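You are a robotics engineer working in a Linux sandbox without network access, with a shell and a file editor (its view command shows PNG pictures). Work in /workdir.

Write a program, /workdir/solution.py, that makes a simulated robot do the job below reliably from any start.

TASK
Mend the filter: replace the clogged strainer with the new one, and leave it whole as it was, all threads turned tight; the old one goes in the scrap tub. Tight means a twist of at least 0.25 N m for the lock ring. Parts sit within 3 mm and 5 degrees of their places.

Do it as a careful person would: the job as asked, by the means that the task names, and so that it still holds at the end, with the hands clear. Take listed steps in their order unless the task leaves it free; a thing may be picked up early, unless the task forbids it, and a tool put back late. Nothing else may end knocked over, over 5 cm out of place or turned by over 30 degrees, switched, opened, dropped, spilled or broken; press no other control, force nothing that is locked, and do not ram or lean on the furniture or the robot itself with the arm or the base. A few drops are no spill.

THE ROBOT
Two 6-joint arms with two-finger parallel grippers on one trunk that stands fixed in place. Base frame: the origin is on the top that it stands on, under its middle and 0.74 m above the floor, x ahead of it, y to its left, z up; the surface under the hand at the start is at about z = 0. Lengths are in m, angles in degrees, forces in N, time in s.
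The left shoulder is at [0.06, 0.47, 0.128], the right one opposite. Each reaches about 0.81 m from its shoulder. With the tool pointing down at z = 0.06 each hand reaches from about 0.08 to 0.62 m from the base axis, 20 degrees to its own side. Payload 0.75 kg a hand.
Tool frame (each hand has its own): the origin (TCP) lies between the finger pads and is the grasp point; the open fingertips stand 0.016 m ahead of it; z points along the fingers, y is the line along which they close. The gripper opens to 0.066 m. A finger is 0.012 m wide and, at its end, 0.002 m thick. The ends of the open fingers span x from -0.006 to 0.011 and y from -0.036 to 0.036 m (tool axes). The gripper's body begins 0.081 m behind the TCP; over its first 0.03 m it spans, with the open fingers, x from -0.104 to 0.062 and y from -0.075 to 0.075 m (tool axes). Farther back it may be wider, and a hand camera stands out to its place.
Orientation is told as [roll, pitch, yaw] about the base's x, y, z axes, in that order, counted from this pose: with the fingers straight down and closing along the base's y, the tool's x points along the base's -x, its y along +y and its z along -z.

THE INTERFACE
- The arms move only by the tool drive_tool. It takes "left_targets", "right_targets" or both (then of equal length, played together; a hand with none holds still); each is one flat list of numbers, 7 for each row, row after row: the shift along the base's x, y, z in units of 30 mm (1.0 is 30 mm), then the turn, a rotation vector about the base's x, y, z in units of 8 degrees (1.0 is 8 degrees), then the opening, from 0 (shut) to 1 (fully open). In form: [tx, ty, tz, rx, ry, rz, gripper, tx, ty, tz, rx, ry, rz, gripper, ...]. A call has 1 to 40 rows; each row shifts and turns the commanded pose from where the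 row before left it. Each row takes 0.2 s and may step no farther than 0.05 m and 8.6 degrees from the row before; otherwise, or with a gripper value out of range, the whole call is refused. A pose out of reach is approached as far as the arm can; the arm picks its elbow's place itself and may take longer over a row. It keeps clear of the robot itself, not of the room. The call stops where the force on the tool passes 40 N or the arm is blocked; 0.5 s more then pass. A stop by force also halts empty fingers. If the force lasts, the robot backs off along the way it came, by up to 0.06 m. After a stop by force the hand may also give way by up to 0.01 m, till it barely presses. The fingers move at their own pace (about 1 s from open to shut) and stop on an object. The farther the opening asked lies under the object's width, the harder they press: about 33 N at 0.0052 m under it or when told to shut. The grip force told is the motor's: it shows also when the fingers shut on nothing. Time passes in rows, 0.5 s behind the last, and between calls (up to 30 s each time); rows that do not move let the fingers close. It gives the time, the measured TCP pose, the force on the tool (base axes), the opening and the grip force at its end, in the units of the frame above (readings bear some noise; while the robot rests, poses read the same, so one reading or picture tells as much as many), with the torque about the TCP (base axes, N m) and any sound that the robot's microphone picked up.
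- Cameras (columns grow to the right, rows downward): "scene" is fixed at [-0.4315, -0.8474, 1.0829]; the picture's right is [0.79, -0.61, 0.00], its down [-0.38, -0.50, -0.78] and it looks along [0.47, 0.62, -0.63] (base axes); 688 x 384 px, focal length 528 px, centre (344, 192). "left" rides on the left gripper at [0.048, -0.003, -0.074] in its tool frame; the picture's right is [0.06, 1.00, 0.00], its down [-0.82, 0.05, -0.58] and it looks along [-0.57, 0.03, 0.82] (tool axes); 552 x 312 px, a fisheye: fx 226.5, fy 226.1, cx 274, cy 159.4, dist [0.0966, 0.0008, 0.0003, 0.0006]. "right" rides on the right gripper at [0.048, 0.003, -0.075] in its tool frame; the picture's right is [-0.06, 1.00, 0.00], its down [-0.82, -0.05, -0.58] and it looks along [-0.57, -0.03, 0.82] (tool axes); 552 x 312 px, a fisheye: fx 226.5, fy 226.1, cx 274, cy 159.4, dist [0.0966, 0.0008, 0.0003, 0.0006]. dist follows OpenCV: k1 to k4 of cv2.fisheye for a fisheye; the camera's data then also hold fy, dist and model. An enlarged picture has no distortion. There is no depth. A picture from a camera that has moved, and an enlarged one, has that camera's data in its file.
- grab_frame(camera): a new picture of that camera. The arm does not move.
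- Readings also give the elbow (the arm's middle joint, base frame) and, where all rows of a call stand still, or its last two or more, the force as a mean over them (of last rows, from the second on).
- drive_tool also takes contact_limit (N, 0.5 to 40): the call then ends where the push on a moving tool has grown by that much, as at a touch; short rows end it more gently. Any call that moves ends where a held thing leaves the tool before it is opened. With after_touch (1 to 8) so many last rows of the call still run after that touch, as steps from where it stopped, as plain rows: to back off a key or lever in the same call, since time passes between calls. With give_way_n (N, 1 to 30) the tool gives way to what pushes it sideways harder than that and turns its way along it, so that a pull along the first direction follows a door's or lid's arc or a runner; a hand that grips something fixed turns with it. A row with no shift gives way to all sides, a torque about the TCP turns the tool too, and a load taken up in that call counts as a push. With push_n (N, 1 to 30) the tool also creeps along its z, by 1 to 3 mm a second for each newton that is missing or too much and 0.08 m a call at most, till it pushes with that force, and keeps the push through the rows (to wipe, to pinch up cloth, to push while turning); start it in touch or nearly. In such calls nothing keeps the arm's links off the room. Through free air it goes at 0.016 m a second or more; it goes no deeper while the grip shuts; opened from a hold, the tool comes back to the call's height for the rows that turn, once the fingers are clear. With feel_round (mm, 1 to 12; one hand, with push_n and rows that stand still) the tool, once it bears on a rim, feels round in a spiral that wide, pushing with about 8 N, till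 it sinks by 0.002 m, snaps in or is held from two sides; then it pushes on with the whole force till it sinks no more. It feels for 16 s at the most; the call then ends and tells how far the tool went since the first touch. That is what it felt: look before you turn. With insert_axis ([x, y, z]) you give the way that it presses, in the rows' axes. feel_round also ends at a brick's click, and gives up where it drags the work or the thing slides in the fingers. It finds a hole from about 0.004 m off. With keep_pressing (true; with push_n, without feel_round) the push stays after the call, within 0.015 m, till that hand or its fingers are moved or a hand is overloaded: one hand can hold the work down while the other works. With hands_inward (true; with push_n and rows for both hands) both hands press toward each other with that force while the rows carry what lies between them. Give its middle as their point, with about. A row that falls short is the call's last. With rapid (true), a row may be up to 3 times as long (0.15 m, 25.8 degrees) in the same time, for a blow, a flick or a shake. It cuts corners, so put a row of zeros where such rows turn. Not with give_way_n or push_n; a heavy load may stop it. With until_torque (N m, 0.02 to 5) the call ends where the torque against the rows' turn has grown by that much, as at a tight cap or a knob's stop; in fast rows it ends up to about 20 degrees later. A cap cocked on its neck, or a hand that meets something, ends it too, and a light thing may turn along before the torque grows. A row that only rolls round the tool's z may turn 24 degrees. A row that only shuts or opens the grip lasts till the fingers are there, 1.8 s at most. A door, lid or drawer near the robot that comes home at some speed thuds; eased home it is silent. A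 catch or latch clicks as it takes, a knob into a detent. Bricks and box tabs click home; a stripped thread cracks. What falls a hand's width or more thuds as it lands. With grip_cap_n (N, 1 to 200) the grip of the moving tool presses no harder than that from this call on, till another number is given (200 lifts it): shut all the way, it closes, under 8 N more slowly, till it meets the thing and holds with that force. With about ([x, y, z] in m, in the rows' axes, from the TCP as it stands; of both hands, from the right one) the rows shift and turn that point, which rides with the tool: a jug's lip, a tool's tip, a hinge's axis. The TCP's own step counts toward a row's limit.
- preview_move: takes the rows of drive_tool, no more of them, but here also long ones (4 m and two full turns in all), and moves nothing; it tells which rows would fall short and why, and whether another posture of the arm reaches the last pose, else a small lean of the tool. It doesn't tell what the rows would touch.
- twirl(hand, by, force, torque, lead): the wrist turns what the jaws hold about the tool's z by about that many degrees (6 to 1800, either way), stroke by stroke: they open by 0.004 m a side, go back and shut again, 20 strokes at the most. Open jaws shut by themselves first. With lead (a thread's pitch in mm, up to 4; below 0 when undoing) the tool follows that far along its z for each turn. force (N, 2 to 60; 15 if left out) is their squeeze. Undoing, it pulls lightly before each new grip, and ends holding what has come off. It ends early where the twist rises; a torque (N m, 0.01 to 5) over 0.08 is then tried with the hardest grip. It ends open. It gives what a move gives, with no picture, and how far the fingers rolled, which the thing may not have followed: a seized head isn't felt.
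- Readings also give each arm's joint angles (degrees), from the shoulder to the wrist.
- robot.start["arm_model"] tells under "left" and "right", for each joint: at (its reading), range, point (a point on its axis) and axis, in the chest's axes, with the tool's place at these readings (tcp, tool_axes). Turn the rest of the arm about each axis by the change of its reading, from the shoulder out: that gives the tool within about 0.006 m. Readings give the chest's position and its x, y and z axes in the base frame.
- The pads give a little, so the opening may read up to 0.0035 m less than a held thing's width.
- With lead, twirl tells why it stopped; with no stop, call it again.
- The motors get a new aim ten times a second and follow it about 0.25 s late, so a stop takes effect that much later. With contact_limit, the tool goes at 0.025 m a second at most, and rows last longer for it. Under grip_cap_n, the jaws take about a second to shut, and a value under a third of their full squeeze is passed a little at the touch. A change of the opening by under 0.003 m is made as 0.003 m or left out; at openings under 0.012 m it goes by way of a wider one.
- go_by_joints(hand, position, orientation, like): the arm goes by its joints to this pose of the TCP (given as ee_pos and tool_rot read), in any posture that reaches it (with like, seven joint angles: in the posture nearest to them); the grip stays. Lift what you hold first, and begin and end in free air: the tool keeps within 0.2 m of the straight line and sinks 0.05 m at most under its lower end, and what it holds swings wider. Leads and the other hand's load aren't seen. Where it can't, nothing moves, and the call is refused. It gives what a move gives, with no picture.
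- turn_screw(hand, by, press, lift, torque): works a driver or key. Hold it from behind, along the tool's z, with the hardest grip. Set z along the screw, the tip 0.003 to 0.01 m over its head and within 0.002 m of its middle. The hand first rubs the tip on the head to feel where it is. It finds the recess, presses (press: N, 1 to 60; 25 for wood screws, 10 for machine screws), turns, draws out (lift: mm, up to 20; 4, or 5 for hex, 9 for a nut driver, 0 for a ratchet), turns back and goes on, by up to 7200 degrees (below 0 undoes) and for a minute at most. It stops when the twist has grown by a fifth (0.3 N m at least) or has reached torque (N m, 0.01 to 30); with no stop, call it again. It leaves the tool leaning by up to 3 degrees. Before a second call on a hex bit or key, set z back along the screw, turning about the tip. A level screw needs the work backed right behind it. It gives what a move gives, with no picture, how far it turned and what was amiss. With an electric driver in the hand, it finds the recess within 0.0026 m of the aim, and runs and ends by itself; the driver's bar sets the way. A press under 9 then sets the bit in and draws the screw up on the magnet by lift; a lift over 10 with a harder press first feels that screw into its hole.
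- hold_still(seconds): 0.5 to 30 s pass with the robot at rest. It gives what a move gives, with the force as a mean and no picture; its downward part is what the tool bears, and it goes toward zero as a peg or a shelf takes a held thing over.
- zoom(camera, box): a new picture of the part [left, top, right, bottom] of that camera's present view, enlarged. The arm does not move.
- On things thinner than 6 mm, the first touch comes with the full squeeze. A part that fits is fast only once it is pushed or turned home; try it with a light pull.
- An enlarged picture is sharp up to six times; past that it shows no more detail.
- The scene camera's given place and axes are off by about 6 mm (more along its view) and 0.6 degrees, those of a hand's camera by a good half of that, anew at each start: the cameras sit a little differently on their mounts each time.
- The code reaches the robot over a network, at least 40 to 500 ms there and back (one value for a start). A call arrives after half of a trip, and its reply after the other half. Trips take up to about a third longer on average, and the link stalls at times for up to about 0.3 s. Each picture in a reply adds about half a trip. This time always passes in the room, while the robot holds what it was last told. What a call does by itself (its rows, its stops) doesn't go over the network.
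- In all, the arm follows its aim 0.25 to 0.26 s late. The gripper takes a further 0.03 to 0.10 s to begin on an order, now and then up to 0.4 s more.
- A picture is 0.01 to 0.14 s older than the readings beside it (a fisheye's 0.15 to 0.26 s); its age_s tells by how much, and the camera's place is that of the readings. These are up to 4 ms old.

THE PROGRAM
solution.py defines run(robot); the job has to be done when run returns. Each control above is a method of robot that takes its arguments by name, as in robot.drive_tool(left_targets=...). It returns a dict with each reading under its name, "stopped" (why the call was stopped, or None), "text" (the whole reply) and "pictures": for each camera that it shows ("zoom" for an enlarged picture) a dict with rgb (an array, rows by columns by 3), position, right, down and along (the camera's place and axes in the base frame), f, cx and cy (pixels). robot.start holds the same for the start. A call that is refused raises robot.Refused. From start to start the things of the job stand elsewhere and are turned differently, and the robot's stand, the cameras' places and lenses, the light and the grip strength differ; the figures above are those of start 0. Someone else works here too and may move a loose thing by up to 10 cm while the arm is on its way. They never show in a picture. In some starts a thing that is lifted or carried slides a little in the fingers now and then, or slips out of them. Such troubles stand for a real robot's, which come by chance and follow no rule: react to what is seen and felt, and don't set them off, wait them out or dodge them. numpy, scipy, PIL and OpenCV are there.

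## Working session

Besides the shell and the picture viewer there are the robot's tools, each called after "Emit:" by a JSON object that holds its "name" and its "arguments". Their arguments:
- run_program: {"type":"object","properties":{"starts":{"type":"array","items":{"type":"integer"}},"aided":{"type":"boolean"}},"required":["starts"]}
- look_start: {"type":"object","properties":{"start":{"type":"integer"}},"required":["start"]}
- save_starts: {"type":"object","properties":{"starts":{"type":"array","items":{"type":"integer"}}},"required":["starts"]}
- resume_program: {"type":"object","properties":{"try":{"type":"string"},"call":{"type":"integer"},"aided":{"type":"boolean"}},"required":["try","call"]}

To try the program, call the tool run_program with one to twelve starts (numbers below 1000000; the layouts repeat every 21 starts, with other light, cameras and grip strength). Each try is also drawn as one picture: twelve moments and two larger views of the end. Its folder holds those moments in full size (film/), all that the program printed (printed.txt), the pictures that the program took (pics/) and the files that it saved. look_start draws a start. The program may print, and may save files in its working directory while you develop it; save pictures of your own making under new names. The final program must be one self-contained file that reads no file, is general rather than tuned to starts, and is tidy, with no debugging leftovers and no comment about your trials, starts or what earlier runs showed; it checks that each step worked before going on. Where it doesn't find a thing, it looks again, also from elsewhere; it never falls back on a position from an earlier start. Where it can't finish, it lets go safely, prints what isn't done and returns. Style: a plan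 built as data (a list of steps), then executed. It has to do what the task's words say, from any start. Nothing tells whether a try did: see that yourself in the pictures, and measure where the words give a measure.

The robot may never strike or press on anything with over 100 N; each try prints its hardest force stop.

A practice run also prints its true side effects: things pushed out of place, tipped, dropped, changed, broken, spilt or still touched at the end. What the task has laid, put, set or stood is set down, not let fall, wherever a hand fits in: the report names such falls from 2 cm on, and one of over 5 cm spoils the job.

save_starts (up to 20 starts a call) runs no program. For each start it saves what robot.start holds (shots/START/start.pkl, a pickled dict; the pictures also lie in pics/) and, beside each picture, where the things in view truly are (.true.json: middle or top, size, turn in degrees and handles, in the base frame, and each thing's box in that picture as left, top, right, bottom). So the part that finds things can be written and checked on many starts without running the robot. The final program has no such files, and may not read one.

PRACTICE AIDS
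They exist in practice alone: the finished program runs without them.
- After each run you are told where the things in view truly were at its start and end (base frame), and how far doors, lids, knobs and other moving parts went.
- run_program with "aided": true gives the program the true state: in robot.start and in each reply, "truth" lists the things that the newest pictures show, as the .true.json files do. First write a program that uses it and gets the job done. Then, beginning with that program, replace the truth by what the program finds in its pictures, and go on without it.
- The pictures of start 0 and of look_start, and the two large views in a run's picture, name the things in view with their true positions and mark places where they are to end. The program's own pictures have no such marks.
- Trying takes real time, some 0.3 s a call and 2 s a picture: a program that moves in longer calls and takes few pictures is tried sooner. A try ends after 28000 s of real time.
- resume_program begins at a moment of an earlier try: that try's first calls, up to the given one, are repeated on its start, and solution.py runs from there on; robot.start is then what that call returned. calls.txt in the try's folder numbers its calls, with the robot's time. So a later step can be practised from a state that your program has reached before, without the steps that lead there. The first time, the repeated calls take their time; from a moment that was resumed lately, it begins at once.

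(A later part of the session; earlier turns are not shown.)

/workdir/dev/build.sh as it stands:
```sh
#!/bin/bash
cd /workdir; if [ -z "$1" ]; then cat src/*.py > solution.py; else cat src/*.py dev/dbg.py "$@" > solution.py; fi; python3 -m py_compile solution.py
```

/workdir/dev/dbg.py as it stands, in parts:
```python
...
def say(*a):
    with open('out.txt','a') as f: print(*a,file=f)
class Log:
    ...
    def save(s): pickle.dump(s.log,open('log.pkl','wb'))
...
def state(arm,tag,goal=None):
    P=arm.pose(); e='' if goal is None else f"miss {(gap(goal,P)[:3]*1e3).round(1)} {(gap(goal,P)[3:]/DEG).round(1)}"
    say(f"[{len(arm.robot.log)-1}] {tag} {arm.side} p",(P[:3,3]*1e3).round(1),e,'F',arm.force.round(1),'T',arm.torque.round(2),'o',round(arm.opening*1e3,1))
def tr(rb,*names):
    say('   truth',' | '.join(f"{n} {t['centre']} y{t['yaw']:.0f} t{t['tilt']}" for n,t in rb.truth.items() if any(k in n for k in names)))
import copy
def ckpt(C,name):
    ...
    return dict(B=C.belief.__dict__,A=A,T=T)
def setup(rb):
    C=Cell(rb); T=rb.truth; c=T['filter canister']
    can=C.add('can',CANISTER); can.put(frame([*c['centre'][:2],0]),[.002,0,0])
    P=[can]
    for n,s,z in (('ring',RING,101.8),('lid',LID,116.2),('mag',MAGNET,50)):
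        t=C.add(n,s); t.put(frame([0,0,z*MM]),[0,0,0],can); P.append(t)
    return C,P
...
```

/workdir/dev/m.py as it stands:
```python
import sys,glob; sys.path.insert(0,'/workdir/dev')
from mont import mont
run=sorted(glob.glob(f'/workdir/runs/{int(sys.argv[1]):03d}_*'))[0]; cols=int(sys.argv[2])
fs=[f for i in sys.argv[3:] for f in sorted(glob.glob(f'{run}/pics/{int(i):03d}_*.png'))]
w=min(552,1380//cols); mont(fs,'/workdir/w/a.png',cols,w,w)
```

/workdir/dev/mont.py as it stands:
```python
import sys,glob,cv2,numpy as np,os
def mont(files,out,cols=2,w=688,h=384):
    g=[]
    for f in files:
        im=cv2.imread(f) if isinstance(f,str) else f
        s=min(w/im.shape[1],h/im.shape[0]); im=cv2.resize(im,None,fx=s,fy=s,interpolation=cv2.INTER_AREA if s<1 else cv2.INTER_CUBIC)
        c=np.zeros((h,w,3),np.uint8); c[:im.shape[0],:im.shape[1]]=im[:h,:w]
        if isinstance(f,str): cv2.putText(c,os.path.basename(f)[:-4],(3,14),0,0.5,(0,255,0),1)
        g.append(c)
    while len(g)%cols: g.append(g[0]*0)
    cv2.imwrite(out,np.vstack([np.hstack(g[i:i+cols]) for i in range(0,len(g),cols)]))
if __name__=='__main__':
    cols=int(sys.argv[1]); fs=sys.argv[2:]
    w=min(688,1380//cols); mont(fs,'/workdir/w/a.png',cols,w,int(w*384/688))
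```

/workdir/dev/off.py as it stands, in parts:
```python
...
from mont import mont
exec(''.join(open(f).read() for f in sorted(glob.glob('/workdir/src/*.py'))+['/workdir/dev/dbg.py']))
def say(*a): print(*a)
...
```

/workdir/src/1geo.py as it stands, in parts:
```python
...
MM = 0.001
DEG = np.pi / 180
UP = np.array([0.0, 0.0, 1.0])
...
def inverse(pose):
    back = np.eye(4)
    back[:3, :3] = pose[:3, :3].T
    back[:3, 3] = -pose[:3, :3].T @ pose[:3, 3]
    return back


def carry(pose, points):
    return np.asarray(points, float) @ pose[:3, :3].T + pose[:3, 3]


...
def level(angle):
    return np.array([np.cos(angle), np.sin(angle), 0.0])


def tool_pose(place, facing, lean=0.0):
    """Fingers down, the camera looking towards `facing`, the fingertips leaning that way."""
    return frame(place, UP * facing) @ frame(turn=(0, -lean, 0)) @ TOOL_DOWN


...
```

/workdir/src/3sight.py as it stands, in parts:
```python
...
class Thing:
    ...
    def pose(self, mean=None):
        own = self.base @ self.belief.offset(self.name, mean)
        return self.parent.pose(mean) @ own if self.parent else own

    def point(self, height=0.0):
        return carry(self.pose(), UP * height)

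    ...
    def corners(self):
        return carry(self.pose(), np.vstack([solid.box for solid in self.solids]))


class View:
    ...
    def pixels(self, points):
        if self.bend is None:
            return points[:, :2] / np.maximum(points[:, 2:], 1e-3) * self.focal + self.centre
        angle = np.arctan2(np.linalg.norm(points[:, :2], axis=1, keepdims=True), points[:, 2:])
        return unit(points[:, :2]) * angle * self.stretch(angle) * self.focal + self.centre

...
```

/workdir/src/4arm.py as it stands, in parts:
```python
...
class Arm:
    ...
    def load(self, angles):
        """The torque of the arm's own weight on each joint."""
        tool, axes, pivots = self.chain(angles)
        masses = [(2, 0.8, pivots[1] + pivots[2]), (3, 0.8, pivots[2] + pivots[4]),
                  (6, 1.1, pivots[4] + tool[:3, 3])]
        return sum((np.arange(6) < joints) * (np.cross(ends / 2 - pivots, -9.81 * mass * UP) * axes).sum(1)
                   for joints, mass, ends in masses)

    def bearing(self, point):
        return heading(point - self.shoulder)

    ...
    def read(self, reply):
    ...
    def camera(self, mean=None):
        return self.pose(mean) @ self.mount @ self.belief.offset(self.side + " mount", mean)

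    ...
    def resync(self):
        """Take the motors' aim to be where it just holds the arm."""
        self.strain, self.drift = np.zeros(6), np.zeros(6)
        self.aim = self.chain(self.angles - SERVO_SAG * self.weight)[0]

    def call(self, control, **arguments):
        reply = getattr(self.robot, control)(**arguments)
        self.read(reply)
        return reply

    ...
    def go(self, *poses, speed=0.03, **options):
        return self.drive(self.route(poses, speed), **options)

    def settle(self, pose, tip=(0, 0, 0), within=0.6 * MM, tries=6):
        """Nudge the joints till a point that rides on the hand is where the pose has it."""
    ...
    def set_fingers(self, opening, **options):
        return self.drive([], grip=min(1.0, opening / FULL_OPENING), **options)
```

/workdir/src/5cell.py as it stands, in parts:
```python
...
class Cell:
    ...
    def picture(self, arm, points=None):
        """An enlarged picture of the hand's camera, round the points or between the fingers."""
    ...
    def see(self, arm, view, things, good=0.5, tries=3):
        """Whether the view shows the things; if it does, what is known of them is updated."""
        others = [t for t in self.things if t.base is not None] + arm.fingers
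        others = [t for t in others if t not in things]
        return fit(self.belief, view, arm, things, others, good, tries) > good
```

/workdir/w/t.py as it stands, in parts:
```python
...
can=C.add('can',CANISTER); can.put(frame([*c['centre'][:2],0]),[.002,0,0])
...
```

```bash
cd /workdir; cat runs/006_start0/out.txt; ls runs/006_start0/pics | grep png | tr '\n' ' '
```

```text
[1] obs right p [ 106.3 -144.9  197.6] miss [ 0.9  0.5 -2.4] [-0.3  0.1 -0.2] F [ 0.   0.1 -0.5] T [ 0.01  0.06 -0.01] o 66.0
  fit1 call2 right ['finger', 'finger'] 0.93 OK moved [ 0.  0. -0.] [-0. -0.] 0.1s
  fit2 call2 right ['can', 'ring', 'lid', 'mag'] 0.81 OK moved [ 14.6 -11.    1.4] [0.9 2. ] 0.2s
[3] look left p [125.3  63.2 251.1] miss [2.4 0.7 1.1] [-0.2  0.1  0.1] F [-0.7  4.6 -1.9] T [-0.04 -0.04  0.02] o 66.0
  fit3 call4 left ['finger', 'finger'] 0.99 OK moved [-0.  0. -0.] [0. 0.] 0.1s
  fit4 call4 left ['can', 'ring', 'lid', 'mag'] 0.82 OK moved [11.3 21.3  2.1] [-2.8  1.8] 0.2s
[5] over left p [128.7  20.2 205.2] miss [-1.1 -0.1  0.2] [ 0.1 -0.1 -0.2] F [-0.1  5.3 -2. ] T [0.07 0.04 0.02] o 66.0
  fit5 call6 left ['can', 'ring', 'lid', 'mag'] 0.84 OK moved [ 0.2  0.4 -0.1] [-0.1  0.1] 0.2s
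[7] over left p [128.8  19.1 195.4] miss [-1.1 -0.8  0.4] [-0.  -0.1 -0.1] F [-0.4 -0.4  1.8] T [0.04 0.   0.05] o 66.0
[13] settled left p [128.8  20.3 195.8] miss [-1.1  0.4  0.8] [ 0.1  0.  -0.4] F [ 0.7 -0.3 -1.2] T [-0.03 -0.01  0.  ] o 66.0
  fit6 call14 left ['can', 'ring', 'lid', 'mag'] 0.81 OK moved [ 0.2  0.  -0.2] [0. 0.] 0.2s
[15] down left p [129.2  21.  171.8] miss [-0.7  1.2 -2.2] [ 0.1  0.1 -0.1] F [ 0.4 -0.2  2. ] T [ 0.04 -0.06 -0.02] o 66.0
[18] settled left p [130.2  19.6 174.1] miss [ 0.4 -0.2  0.1] [-0.1 -0.  -0. ] F [ 0.2 -0.2 -2. ] T [-0.02  0.02  0.  ] o 66.0
  fit7 call19 left ['can', 'ring', 'lid', 'mag'] 0.80 OK moved [-0.1 -0.1 -0. ] [ 0. -0.] 0.2s
  fit8 call20 right ['can', 'ring', 'lid', 'mag'] 0.04 FAIL moved [0. 0. 0.] [0. 0.] 0.5s
[21] grip left p [130.3  18.8 176.1] miss [ 0.4 -1.1  2.1] [-0.5 -0.1  0.1] F [-0.1 -1.9 -0.4] T [ 0.21  0.02 -0.02] o 42.2
time_s: 29.6
left_ee_pos: [0.1388, 0.024, 0.1748]
left_tool_rot: [2.8, 1.4, -81.5]
left_force: [-0.3, -3.5, -0.8]
left_mean force: [-0.1, -1.86, -0.37]
left_ft_torque: [0.21, 0.02, -0.02]
left_opening: 0.0422
left_finger_force: 17.7
left_joint angles: [81.2, 19.9, 0.0, 73.0, -2.8, 88.5, -0.3]
left_elbow: [0.084, 0.3139, 0.39]
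right_ee_pos: [0.1051, -0.1454, 0.1948]
right_tool_rot: [0.0, -39.2, 82.2]
right_force: [0.1, -0.7, -0.3]
right_mean force: [0.06, -0.33, 0.25]
right_ft_torque: [0.0, 0.02, 0.02]
right_opening: 0.066
right_finger_force: 0.0
right_joint angles: [82.1, -28.3, 0.0, 132.0, 0.1, 37.2, -0.2]
right_elbow: [0.0482, -0.5591, 0.4201]
left joints allow a turn about the tool's z of: [170.0, -170.0]
chest position: [0.0, -0.0, 0.128]
chest axes: [[1.0, 0.0, 0.0], [0.0, 1.0, 0.0], [0.0, 0.0, 1.0]]
   truth filter canister [0.129, 0.023, 0.058] y-78 t0 | red magnet [0.129, 0.022, 0.111] y-78 t0
[24] lift left p [130.1  19.8 176.5] miss [ 0.2 -0.1 -1.5] [-0.   0.  -0.2] F [-1.   3.2 -0.1] T [-0.17 -0.09  0.01] o 42.2
   truth filter canister [0.129, 0.023, 0.058] y-79 t0 | filter lid [0.129, 0.023, 0.136] y-79 t0 | red magnet [0.129, 0.023, 0.111] y-79 t0
[26] lift left p [129.5  22.6 176.6] miss [-0.4  2.7 -5.4] [ 1.   0.2 -0.1] F [-0.7  6.  -3.4] T [-0.09 -0.07 -0.06] o 42.2
   truth filter canister [0.128, 0.027, 0.058] y-79 t0 | filter lid [0.128, 0.026, 0.136] y-79 t0 | red magnet [0.128, 0.026, 0.111] y-79 t0
[28] lift left p [129.9  22.  181.5] miss [ 0.   2.1 -4.5] [ 1.   0.1 -0.1] F [-0.3  3.4 -9.9] T [-0.09 -0.07 -0.03] o 42.2
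   truth filter canister [0.129, 0.026, 0.063] y-79 t0 | filter lid [0.129, 0.026, 0.141] y-79 t0 | red magnet [0.129, 0.026, 0.116] y-79 t0
[30] lift left p [129.6  21.7 190. ] miss [-0.3  1.8 -5. ] [ 1.   0.1 -0.1] F [  0.1   3.4 -10.4] T [-0.03 -0.07 -0.05] o 42.2
   truth filter canister [0.129, 0.026, 0.072] y-79 t0 | filter lid [0.129, 0.026, 0.149] y-79 t0 | red magnet [0.129, 0.026, 0.125] y-79 t0
[32] lift left p [129.8  21.7 204.7] miss [-0.1  1.9 -5.3] [ 1.   0.1 -0.1] F [ -0.4   2.6 -10.8] T [-0.03 -0.05  0.  ] o 42.2
   truth filter canister [0.128, 0.026, 0.087] y-79 t0 | filter lid [0.128, 0.026, 0.164] y-79 t0 | red magnet [0.128, 0.026, 0.14] y-79 t0
[34] lift left p [129.8  19.7 229.3] miss [ -0.1  -0.1 -10.7] [1.7 0.2 0.1] F [ -0.9   6.7 -11.2] T [-0.05 -0.04 -0.04] o 42.2
   truth filter canister [0.128, 0.026, 0.111] y-78 t1 | filter lid [0.129, 0.024, 0.189] y-78 t1 | red magnet [0.128, 0.025, 0.164] y-78 t1
[36] lift left p [129.4  18.1 259.2] miss [ -0.5  -1.8 -10.8] [ 1.5  0.4 -0.2] F [ -1.6   7.1 -11.6] T [-0.12  0.01  0.04] o 42.2
   truth filter canister [0.128, 0.024, 0.141] y-79 t1 | filter lid [0.128, 0.023, 0.218] y-79 t1 | red magnet [0.128, 0.023, 0.194] y-79 t1
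[38] lift left p [130.4  18.8 288.7] miss [  0.5  -1.1 -11.3] [1.7 0.1 0.2] F [ -0.9   7.4 -12.7] T [-0.02 -0.04 -0.05] o 42.2
   truth filter canister [0.129, 0.025, 0.17] y-78 t1 | filter lid [0.129, 0.024, 0.247] y-78 t1 | red magnet [0.129, 0.025, 0.223] y-78 t1
000_left.png 000_right.png 000_scene.png 002_zoom.png 005_zoom.png 007_zoom.png 017_zoom.png 023_zoom.png 024_zoom.png 026_zoom.png 027_zoom.png 030_zoom.png 032_zoom.png 034_zoom.png 037_zoom.png 039_zoom.png 041_zoom.png 044_zoom.png 046_zoom.png 047_zoom.png 048_zoom.png 049_zoom.png 
```

```bash
cd /workdir; python3 dev/m.py 6 4 2 17 23 24 26 27 34 41 46 47 48 49
```

```text
(no output)
```

View /workdir/w/a.png

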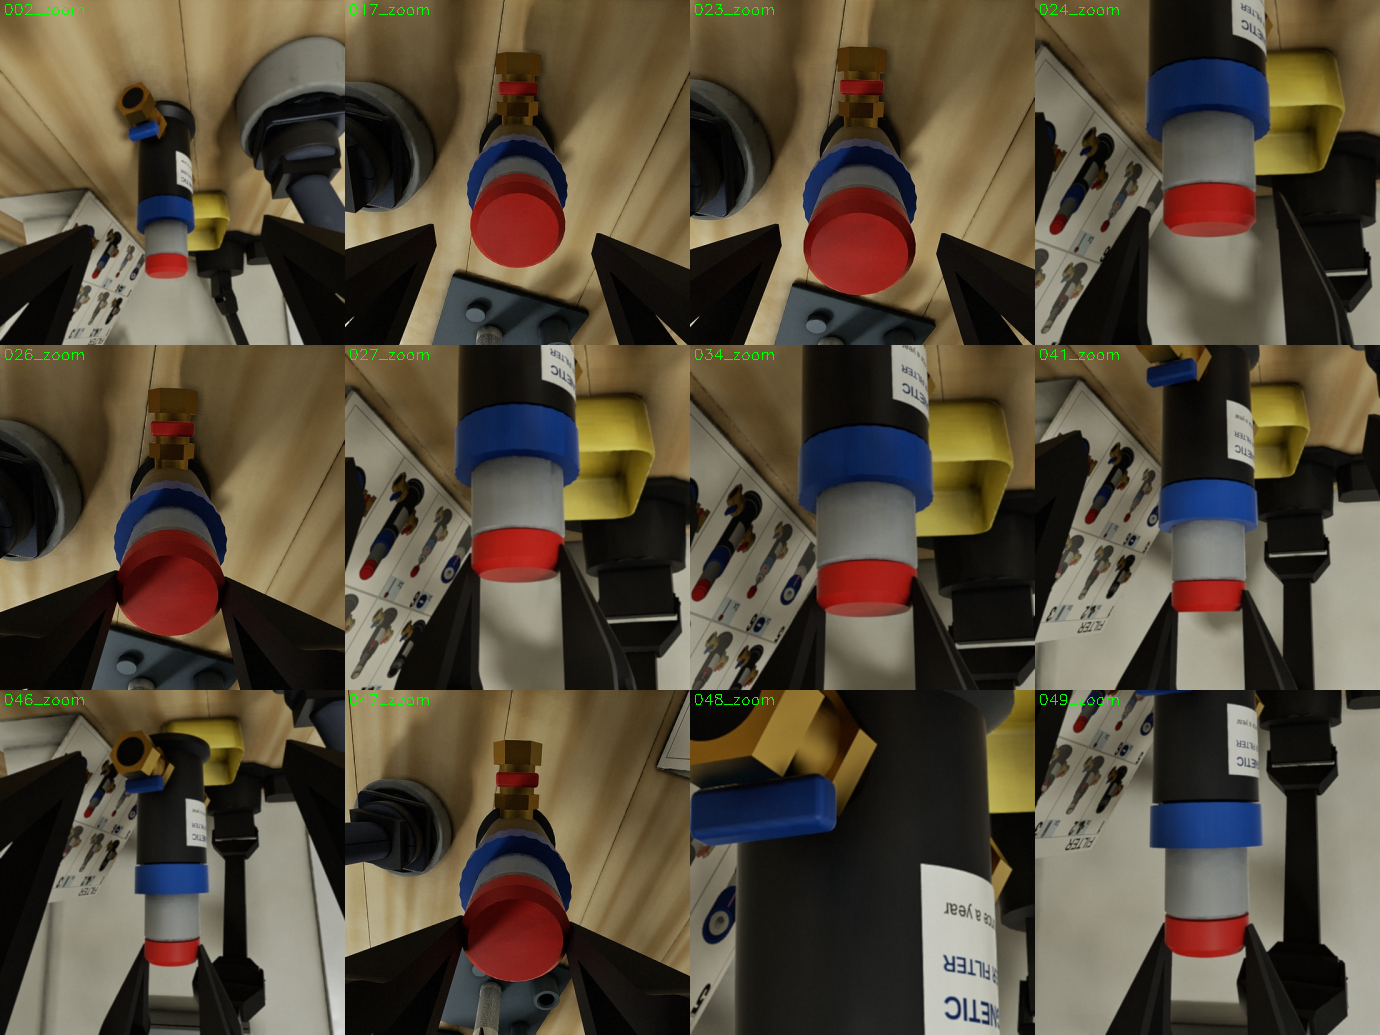

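```bash
cd /workdir
ls runs/006_start0/film; python3 - <<'EOF'
import cv2
im=cv2.imread('/workdir/runs/006_start0/film.png'); print(im.shape)
EOF
```

```text
00_0s.png
01_9s.png
02_9s.png
03_16s.png
04_21s.png
05_26s.png
06_26s.png
07_32s.png
08_37s.png
09_45s.png
10_45s.png
11_49s.png
(1000, 1280, 3)
```

View /workdir/runs/006_start0/film.png

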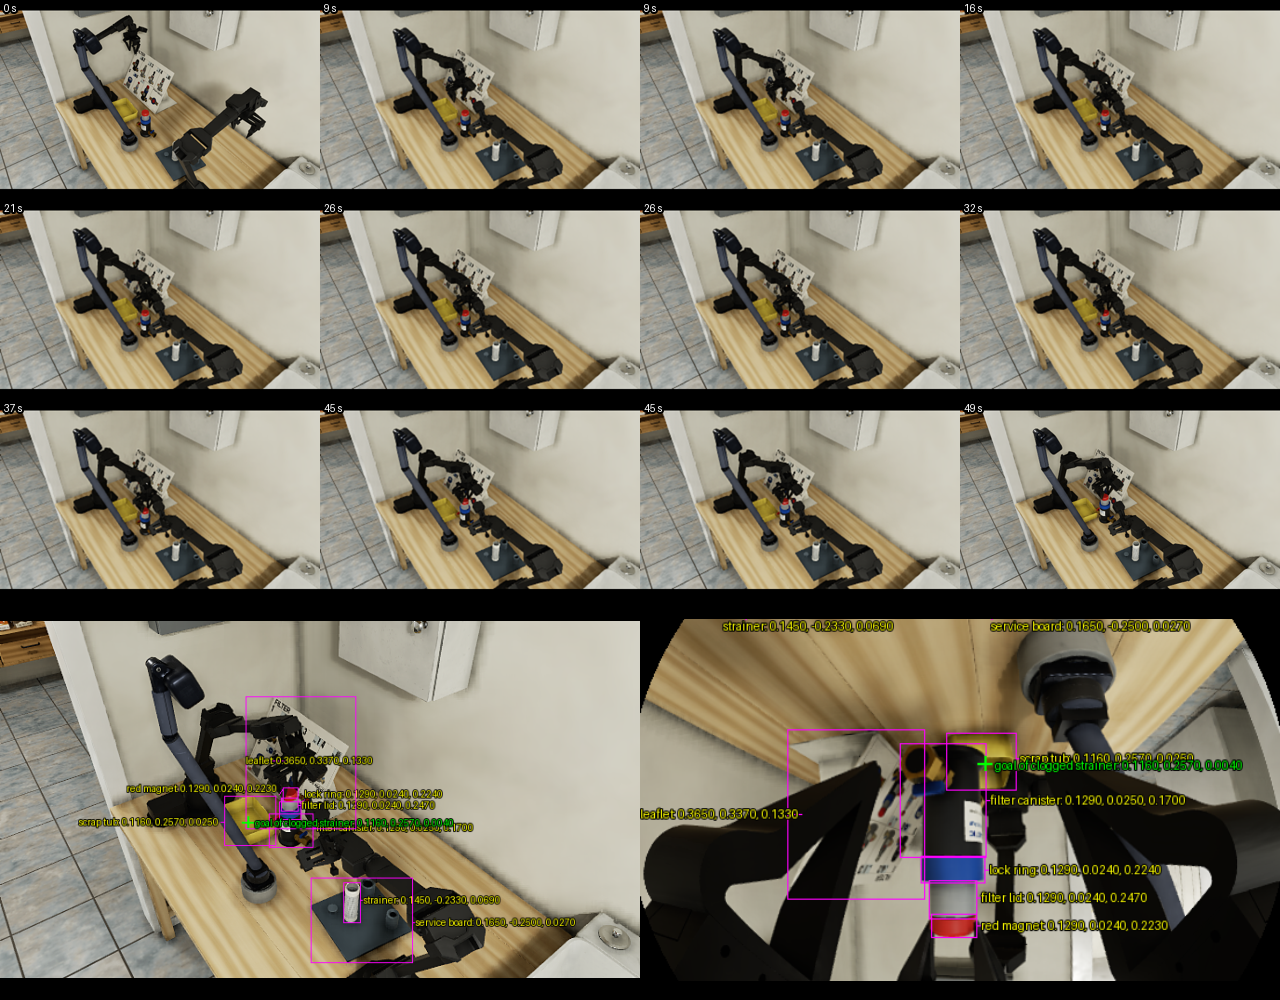

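```bash
cd /workdir; cat > dev/e5.py <<'EOF'
def run(robot):
    rb=Log(robot); DBG['rb']=rb
    try:
        C,P=setup(rb); L,R=C.left,C.right
        R.go(tool_pose([0.3,-0.27,0.26],90*DEG,55*DEG))
        v=C.picture(R); C.see(R,v,R.fingers,0.7,6)
        for k,(f,g) in enumerate(((0,1),(-90,1),(-90,0.6),(-180,1))):
            L.go(tool_pose([0.3,0.12,0.2],f*DEG),grip=g,rest=4)
            pts=carry(L.pose(),[[x,y,z] for x in(-.13,.13) for y in (-.13,.13) for z in (.02,-.22)])
            v=C.picture(R,pts); im=v.rgb[:,:,::-1].copy(); im=np.clip((im/255.)**0.55*255,0,255).astype(np.uint8)
            T=inverse(R.camera())@L.pose()
            ax=0 if f in(0,-180) else 1
            for a in range(-120,121,20):
                for z in range(20,-241,-20):
                    p=np.zeros(3); p[ax]=a*MM; p[2]=z*MM
                    u=v.pixels(carry(T,[p]))[0].astype(int)
                    cv2.circle(im,tuple(u),2 if a%100==0 and z%100==0 else 1,(0,0,255) if a>0 else (0,255,0),-1)
            cv2.imwrite(f'g{k}.png',im)
    finally: rb.save()
EOF
dev/build.sh dev/e5.py
```

```text
(no output)
```

Emit:
{"name": "run_program", "arguments": {"starts": [0], "aided": true}}

```text
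start 0: the program ran to its end; ended at 23 s after 10 calls; force stops 0; side effects: none; picture: runs/007_start0/film.png
truly, at the start (base frame, m): filter canister middle [0.129, 0.023, 0.058], turned -78.0 degrees; strainer middle [0.145, -0.233, 0.069], turned -163.0 degrees; filter lid middle [0.129, 0.023, 0.136], turned -78.0 degrees; lock ring middle [0.129, 0.023, 0.112], turned -78.0 degrees; red magnet middle [0.129, 0.023, 0.111], turned -78.0 degrees; scrap tub top [0.116, 0.257, 0.004], turned -95.0 degrees; leaflet middle [0.365, 0.337, 0.133], turned -90.0 degrees; plug middle [0.542, -0.71, 0.134], turned -90.0 degrees; scrap tub middle [0.116, 0.257, 0.025], turned -95.0 degrees; service board middle [0.165, -0.25, 0.027], turned -98.0 degrees
truly, at the end (base frame, m): filter canister middle [0.129, 0.023, 0.058], turned -78.0 degrees; strainer middle [0.145, -0.233, 0.069], turned -163.0 degrees; filter lid middle [0.129, 0.023, 0.136], turned -78.0 degrees; lock ring middle [0.129, 0.023, 0.112], turned -78.0 degrees; red magnet middle [0.129, 0.023, 0.111], turned -78.0 degrees; scrap tub top [0.116, 0.257, 0.004], turned -95.0 degrees; leaflet middle [0.365, 0.337, 0.133], turned -90.0 degrees; service board middle [0.165, -0.25, 0.027], turned -98.0 degrees; scrap tub middle [0.116, 0.257, 0.025], turned -95.0 degrees
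```

```bash
cd /workdir; cat runs/007*/out.txt; python3 -c "
import sys,glob; sys.path.insert(0,'dev')
from mont import mont
mont(sorted(glob.glob('runs/007*/g?.png')),'w/a.png',2,640,640)"
```

```text
  fit1 call2 right ['finger', 'finger'] 0.73 OK moved [0. 0. 0.] [-0.  0.] 0.3s
```

View /workdir/w/a.png

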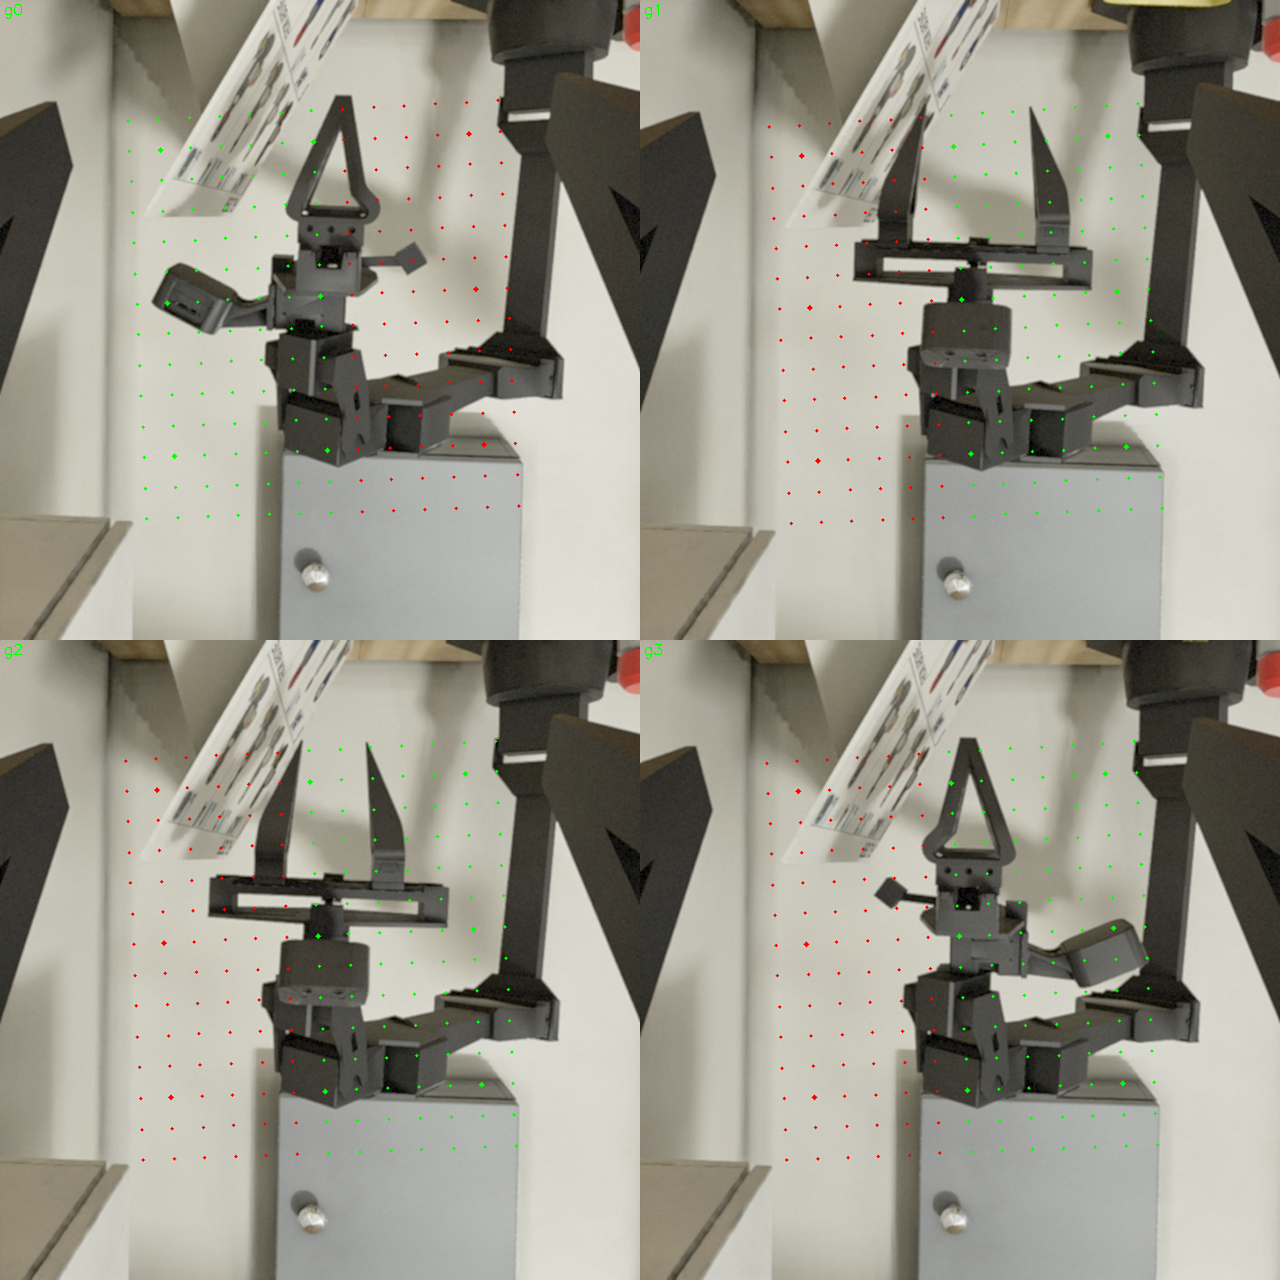

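```bash
cd /workdir
python3 - <<'EOF'
import re
s=open('/workdir/dev/dbg.py').read()
i=s.index('import copy'); j=s.index('def setup')
s=s[:i]+'''class Pk(pickle.Pickler):
    def persistent_id(s,o):
        if isinstance(o,Log): return ('robot',)
        if isinstance(o,type) and globals().get(o.__name__) is o: return ('g',o.__name__)
        if isinstance(o,(Lathe,Block)):
            for k,v in globals().items():
                if v is o: return ('g',k)
        return None
def ckpt(C,name=''):
    n=len(C.robot.log)-1+DBG.get('base',0)
    with open(f'ck{n}.pkl','wb') as f: Pk(f).dump((C,C.robot.truth))
    say('CKPT',name,'call',n)
def restore(rb,run,n):
    import glob
    class U(pickle.Unpickler):
        def persistent_load(s,p): return rb if p[0]=='robot' else globals()[p[1]]
    C,t=U(open(glob.glob(f'/workdir/runs/{run:03d}_*/ck{n}.pkl')[0],'rb')).load(); DBG['base']=n; rb.truth={**t,**rb.truth}
    return C
'''+s[j:]
open('/workdir/dev/dbg.py','w').write(s)
EOF
cat > dev/e6.py <<'EOF'
def run(robot):
    rb=Log(robot); DBG['rb']=rb
    try:
        C,P=setup(rb); L,R=C.left,C.right; can,ring,lid,mag=P
        c=can.point(); a=L.bearing(c); b=R.bearing(c)
        g=tool_pose(c-0.06*level(a)+UP*0.25,a); L.go(g); state(L,'look',g)
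        v=C.picture(L); C.see(L,v,L.fingers,0.7,6); C.see(L,v,P)
        L.go(tool_pose(c-0.08*level(a)+UP*0.17,a,45*DEG)); C.see(L,C.picture(L),P)
        def side(back,z): return tool_pose(can.point(z)-back*level(a),a,85*DEG)
        g=side(0.06,0.10); L.go(g); state(L,'pre',g); C.see(L,C.picture(L,can.corners()),P)
        g=side(0.04,0.084); L.go(g); L.settle(g,within=1*MM); state(L,'pre',g); C.see(L,C.picture(L,can.corners()),P)
        g=side(0.006,0.084); L.go(g,speed=0.012); state(L,'in',g); C.picture(L,can.corners())
        L.set_fingers(0); state(L,'grip',g); tr(rb,'canister')
        g=tool_pose(c-0.04*level(b)+UP*0.25,b); R.go(g); state(R,'look',g)
        v=C.picture(R); C.see(R,v,R.fingers,0.7,6); C.see(R,v,P); tr(rb,'canister')
        def over(z,roll=0,lean=0): return tool_pose(can.point(z),b+roll,lean)
        g=over(0.2); R.go(g); C.see(R,C.picture(R),P)
        g=over(0.2,90*DEG); R.go(g); C.see(R,C.picture(R),P)
        g=over(0.16,90*DEG); R.go(g); R.settle(g); state(R,'over',g); C.see(R,C.picture(R),P)
        g=over(0.124,90*DEG); R.go(g,speed=0.012); R.settle(g); state(R,'ring',g); C.see(R,C.picture(R),P)
        rb.zoom(camera='scene',box=[230,150,400,290]); C.picture(L); ckpt(C)
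        for k in range(3):
            r=R.call('twirl',hand='right',by=-180,force=30,torque=1.0,lead=-2); state(R,'twirl'); say(r['text']); C.picture(R); C.picture(L); tr(rb,'ring','canister','lid')
    finally: rb.save()
EOF
dev/build.sh dev/e6.py
```

```text
(no output)
```

Emit:
{"name": "run_program", "arguments": {"starts": [0], "aided": true}}

```text
start 0: the program ran to its end; ended at 125 s after 47 calls; force stops 0; side effects: mf scrap was pushed out of place; mf pot is still touched; mf scrap is still touched; picture: runs/008_start0/film.png
truly, at the start (base frame, m): filter canister middle [0.129, 0.023, 0.058], turned -78.0 degrees; strainer middle [0.145, -0.233, 0.069], turned -163.0 degrees; filter lid middle [0.129, 0.023, 0.136], turned -78.0 degrees; lock ring middle [0.129, 0.023, 0.112], turned -78.0 degrees; red magnet middle [0.129, 0.023, 0.111], turned -78.0 degrees; scrap tub top [0.116, 0.257, 0.004], turned -95.0 degrees; leaflet middle [0.365, 0.337, 0.133], turned -90.0 degrees; plug middle [0.542, -0.71, 0.134], turned -90.0 degrees; scrap tub middle [0.116, 0.257, 0.025], turned -95.0 degrees; service board middle [0.165, -0.25, 0.027], turned -98.0 degrees
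truly, at the end (base frame, m): filter canister middle [0.13, 0.02, 0.058], turned -78.0 degrees; strainer middle [0.145, -0.233, 0.069], turned -163.0 degrees; filter lid middle [0.13, 0.02, 0.136], turned -78.0 degrees; lock ring middle [0.13, 0.02, 0.117], turned 99.0 degrees; red magnet middle [0.13, 0.02, 0.111], turned -78.0 degrees; scrap tub top [0.112, 0.191, 0.004], turned -94.0 degrees; scrap tub middle [0.112, 0.191, 0.025], turned -94.0 degrees; service board middle [0.165, -0.25, 0.027], turned -98.0 degrees; leaflet middle [0.365, 0.337, 0.133], turned -90.0 degrees
```

```bash
cd /workdir; cat runs/008*/out.txt | grep -v -E '^(chest|left_elbow|right_elbow)'; ls runs/008*/pics | grep png | tr '\n' ' '
```

```text
[1] look left p [120.9  83.6 250.6] miss [1.1 1.3 0.6] [-0.1 -0.   0.2] F [ 1.   3.5 -1.4] T [0.07 0.02 0.03] o 66.0
  fit1 call2 left ['finger', 'finger'] 0.91 OK moved [ 0. -0.  0.] [-0. -0.] 0.1s
  fit2 call2 left ['can', 'ring', 'lid', 'mag'] 0.84 OK moved [11.2 22.3  2.6] [-2.9  1.8] 0.2s
  fit3 call4 left ['can', 'ring', 'lid', 'mag'] 0.71 OK moved [2.3 0.7 1.2] [-0.   0.2] 0.2s
[5] pre left p [118.9  81.2 104.1] miss [-1.2  0.2  4.1] [-0.9  0.1 -0.5] F [-2.4  2.9  7.4] T [0.63 0.25 0.06] o 66.0
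  fit4 call6 left ['can', 'ring', 'lid', 'mag'] 0.60 OK moved [-0.3 -0.  -0.2] [-0. -0.] 0.5s
   # 7 drive_tool None ['the left wrist leant on something, up to 4 N']
   # 8 drive_tool None ['the left wrist leant on something, up to 5 N']
   # 9 drive_tool None ['the left wrist leant on something, up to 5 N']
   # 10 drive_tool None ['the left wrist leant on something, up to 6 N']
   # 11 drive_tool None ['the left wrist leant on something, up to 7 N']
[13] pre left p [122.2  62.2  74.4] miss [-0.9  1.1 -9.6] [ 1.5  0.2 -0. ] F [ 0.8 -1.5 -2.3] T [0.08 0.08 0.08] o 66.0
  fit5 call14 left ['can', 'ring', 'lid', 'mag'] 0.26 FAIL moved [0. 0. 0.] [0. 0.] 0.5s
[15] in left p [128.1  32.8  76.8] miss [-0.2  5.2 -7.2] [ 1.3  0.1 -0.1] F [-0.7  3.3  2. ] T [-0.04 -0.03  0.02] o 66.0
[17] grip left p [128.1  32.1  76.1] miss [-0.2  4.5 -7.9] [ 1.3  0.2 -0.1] F [-0.8  3.8  2.1] T [-0.13  0.17  0.  ] o 57.6
   truth filter canister [0.13, 0.023, 0.058] y-78 t0
[18] look right p [124.8 -16.6 251.3] miss [1.3 0.  1.3] [-0.1  0.  -0. ] F [-1.1 -5.6 -3.5] T [ 0.05 -0.02 -0.04] o 66.0
  fit6 call19 right ['finger', 'finger'] 0.98 OK moved [-0. -0.  0.] [-0. -0.] 0.1s
  fit7 call19 right ['can', 'ring', 'lid', 'mag'] 0.73 OK moved [ 13.9 -17.4  -1.5] [1.3 1.9] 0.2s
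   truth filter canister [0.13, 0.022, 0.058] y-78 t0
  fit8 call21 right ['can', 'ring', 'lid', 'mag'] 0.76 OK moved [-0.8  2.   0.4] [0. 0.] 0.2s
  fit9 call23 right ['can', 'ring', 'lid', 'mag'] 0.68 OK moved [-0.5  1.8  0.1] [-0.3 -0.1] 0.2s
[30] over right p [130.2  23.  159.4] miss [ 0.6  0.7 -0.6] [ 0.1 -0.1  0.2] F [-0.5  1.   2.3] T [ 0.   -0.03  0.04] o 66.0
  fit10 call31 right ['can', 'ring', 'lid', 'mag'] 0.63 OK moved [-0.3  0.7  0.4] [-0.1 -0. ] 0.6s
[35] ring right p [129.7  22.8 123.9] miss [-0.   0.1 -0.1] [ 0.  -0.3 -0. ] F [1.1 6.3 0.6] T [-0.07  0.04  0.06] o 66.0
  fit11 call36 right ['can', 'ring', 'lid', 'mag'] 0.61 OK moved [-0.3  0.5 -0.1] [-0.1 -0. ] 0.6s
CKPT  call 38
   # 39 twirl None ['fingers rolled: -180.0', 'strokes: 2']
[39] twirl right p [132.   20.6 114.4]  F [0.  0.  0.4] T [-0.01 -0.01 -0.03] o 66.0
time_s: 77.9
left_ee_pos: [0.1197, 0.0297, 0.0691]
left_tool_rot: [8.1, -81.9, -92.0]
left_force: [0.3, 1.0, 0.1]
left_mean force: [-0.02, 1.03, 0.15]
left_ft_torque: [-0.06, 0.04, 0.0]
left_opening: 0.0576
left_finger_force: 33.1
left_joint angles: [81.0, 21.4, 0.0, 142.8, -3.2, -66.1, -0.3]
right_ee_pos: [0.14, 0.0132, 0.1159]
right_tool_rot: [2.0, 1.4, 167.4]
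right_force: [0.2, -0.8, -0.4]
right_mean force: [0.03, 0.02, 0.36]
right_ft_torque: [-0.01, -0.01, -0.03]
right_opening: 0.066
right_finger_force: 0.1
right_joint angles: [81.1, 29.6, 0.0, 68.8, -1.3, 83.7, -86.1]
fingers rolled: -180.0
strokes: 2
   truth filter canister [0.13, 0.021, 0.059] y-78 t1 | filter lid [0.13, 0.02, 0.136] y-78 t1 | lock ring [0.13, 0.02, 0.114] y100 t1
   # 42 twirl None ['fingers rolled: -180.0', 'strokes: 2']
[42] twirl right p [129.3  21.  116.7]  F [-0.2 -1.  -0. ] T [ 0.05 -0.02 -0.01] o 66.0
time_s: 96.6
left_ee_pos: [0.1198, 0.0297, 0.0687]
left_tool_rot: [7.2, -81.9, -91.1]
left_force: [-0.2, 0.7, -0.3]
left_mean force: [-0.04, 1.32, -0.01]
left_ft_torque: [-0.08, 0.08, 0.06]
left_opening: 0.0576
left_finger_force: 33.1
left_joint angles: [81.0, 21.5, 0.0, 142.8, -3.1, -66.2, -0.2]
right_ee_pos: [0.1377, 0.0139, 0.1183]
right_tool_rot: [2.2, -0.9, -133.7]
right_force: [0.1, -2.3, -0.6]
right_mean force: [-0.16, -0.96, -0.03]
right_ft_torque: [0.05, -0.02, -0.01]
right_opening: 0.066
right_finger_force: 0.1
right_joint angles: [81.4, 29.6, 0.0, 68.4, -1.3, 84.0, -144.8]
fingers rolled: -180.0
strokes: 2
   truth filter canister [0.13, 0.021, 0.058] y-78 t0 | filter lid [0.13, 0.021, 0.136] y-78 t0 | lock ring [0.13, 0.021, 0.115] y-80 t0
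   # 45 twirl None ['fingers rolled: -180.0', 'strokes: 3']
[45] twirl right p [129.6  20.3 118.5]  F [ 0.  -0.4 -0.2] T [0.09 0.02 0.04] o 66.0
time_s: 124.1
left_ee_pos: [0.1197, 0.0295, 0.0686]
left_tool_rot: [7.1, -82.0, -91.1]
left_force: [0.0, 0.9, -0.3]
left_mean force: [0.18, 0.13, 0.33]
left_ft_torque: [0.12, 0.24, -0.06]
left_opening: 0.0576
left_finger_force: 33.0
left_joint angles: [81.0, 21.6, 0.0, 142.7, -3.1, -66.3, -0.2]
right_ee_pos: [0.138, 0.0132, 0.1201]
right_tool_rot: [2.5, -1.0, -135.2]
right_force: [-0.3, -1.9, -0.4]
right_mean force: [0.03, -0.4, -0.17]
right_ft_torque: [0.09, 0.02, 0.04]
right_opening: 0.066
right_finger_force: 0.1
right_joint angles: [81.4, 29.6, 0.0, 68.0, -1.4, 84.6, -143.3]
fingers rolled: -180.0
strokes: 3
   truth filter canister [0.13, 0.02, 0.058] y-78 t0 | filter lid [0.13, 0.02, 0.136] y-78 t0 | lock ring [0.13, 0.02, 0.117] y99 t0
000_left.png 000_right.png 000_scene.png 002_zoom.png 005_zoom.png 007_zoom.png 017_zoom.png 019_zoom.png 024_zoom.png 026_zoom.png 029_zoom.png 038_zoom.png 044_zoom.png 045_zoom.png 046_zoom.png 050_zoom.png 051_zoom.png 054_zoom.png 055_zoom.png 058_zoom.png 059_zoom.png 
```

```bash
cd /workdir; python3 dev/m.py 8 4 7 17 19 44 45 46 58 59; cp w/a.png w/b.png; python3 dev/mont.py 2 runs/008*/film/{01,02,03,11}_*.png; python3 -c "
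import cv2,numpy as np
a=cv2.imread('w/a.png');b=cv2.imread('w/b.png');cv2.imwrite('w/a.png',np.vstack([a,b[:,:a.shape[1]]]))"
```

```text
(no output)
```

View /workdir/w/a.png

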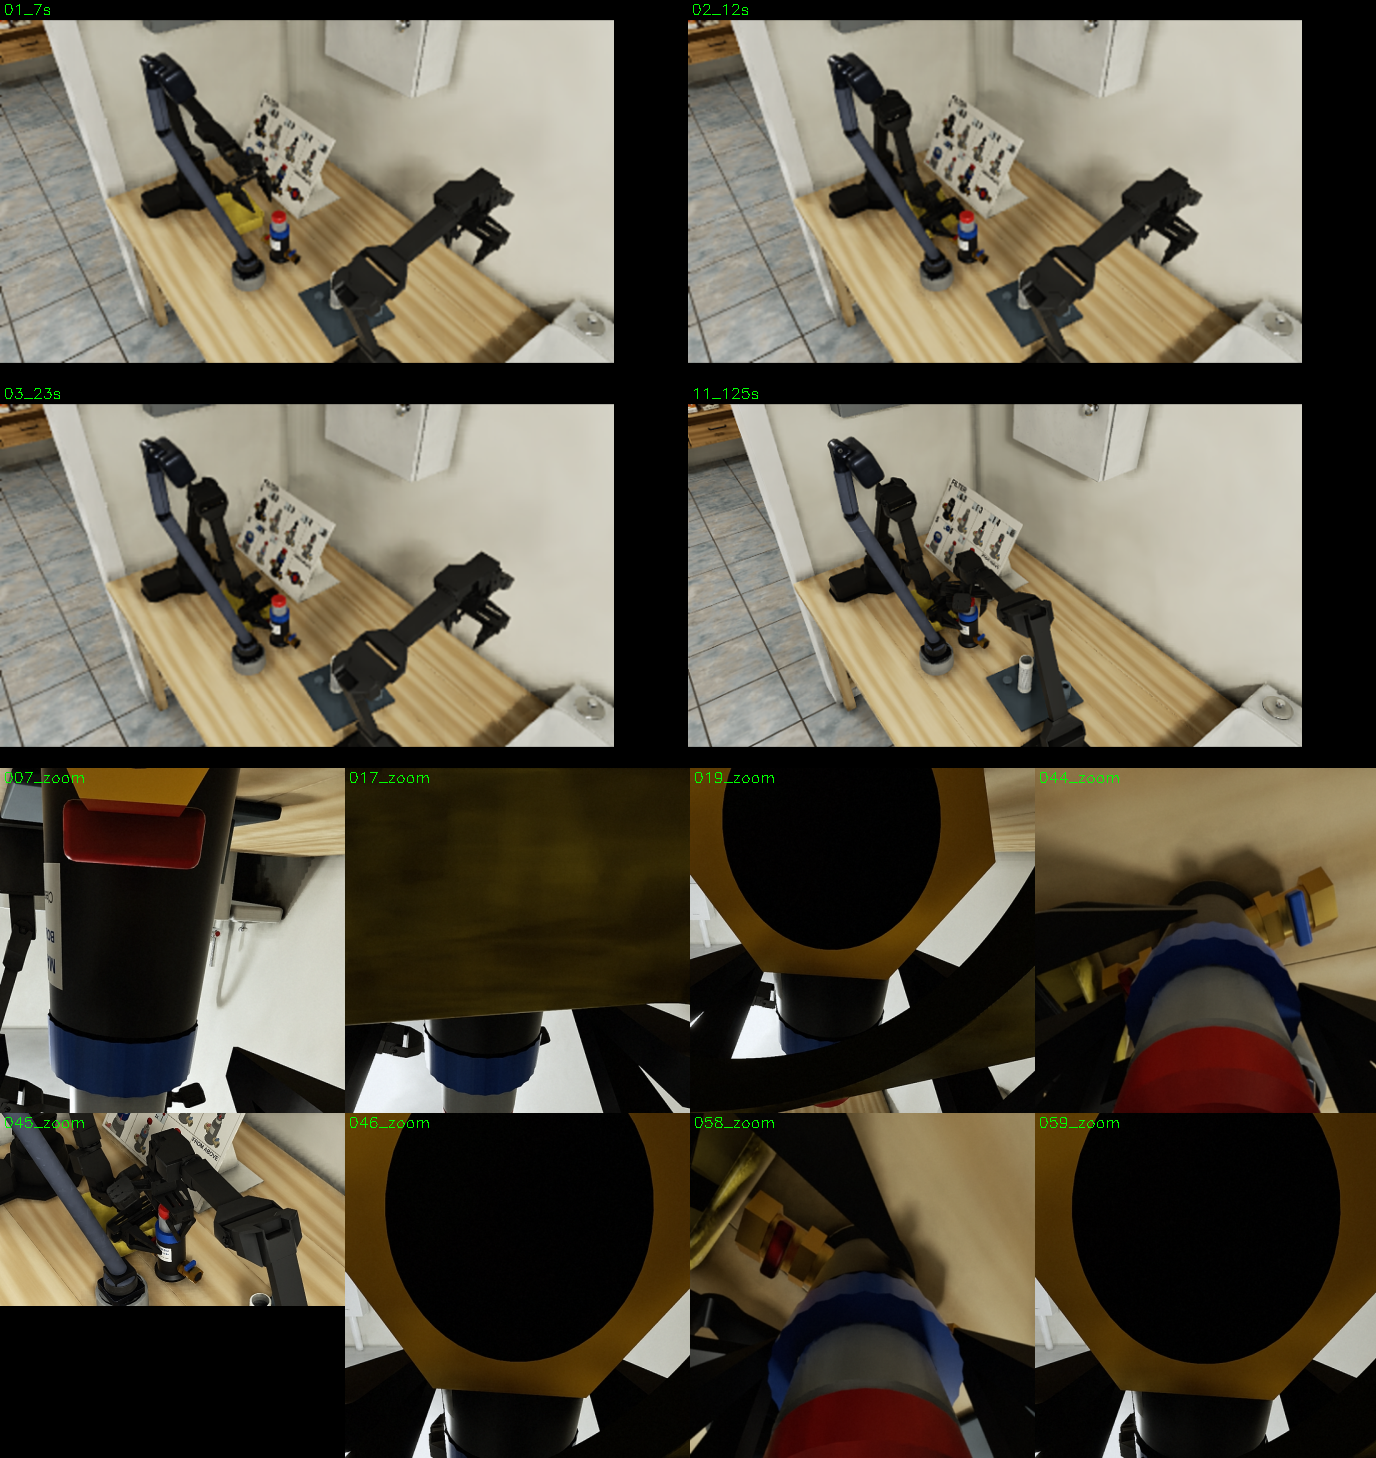

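```bash
cd /workdir
cat > dev/e7.py <<'EOF'
def run(robot):
    rb=Log(robot); DBG['rb']=rb
    try:
        C=restore(rb,8,38); DBG['base']=47; L,R=C.left,C.right; can,ring,lid,mag=P=C.things
        for A in (L,R): A.read(rb.start); A.resync()
        for k in range(3):
            r=R.call('twirl',hand='right',by=-180,force=20,lead=-3); state(R,'twirl'); C.picture(R); tr(rb,'ring','canister','lid')
            if R.opening<0.064: break
        ckpt(C)
    finally: rb.save()
EOF
dev/build.sh dev/e7.py; tail -5 runs/008*/calls.txt
```

```text
43 96.8 s zoom
44 97.1 s zoom
45 124.1 s twirl
46 124.2 s zoom
47 124.5 s zoom
```

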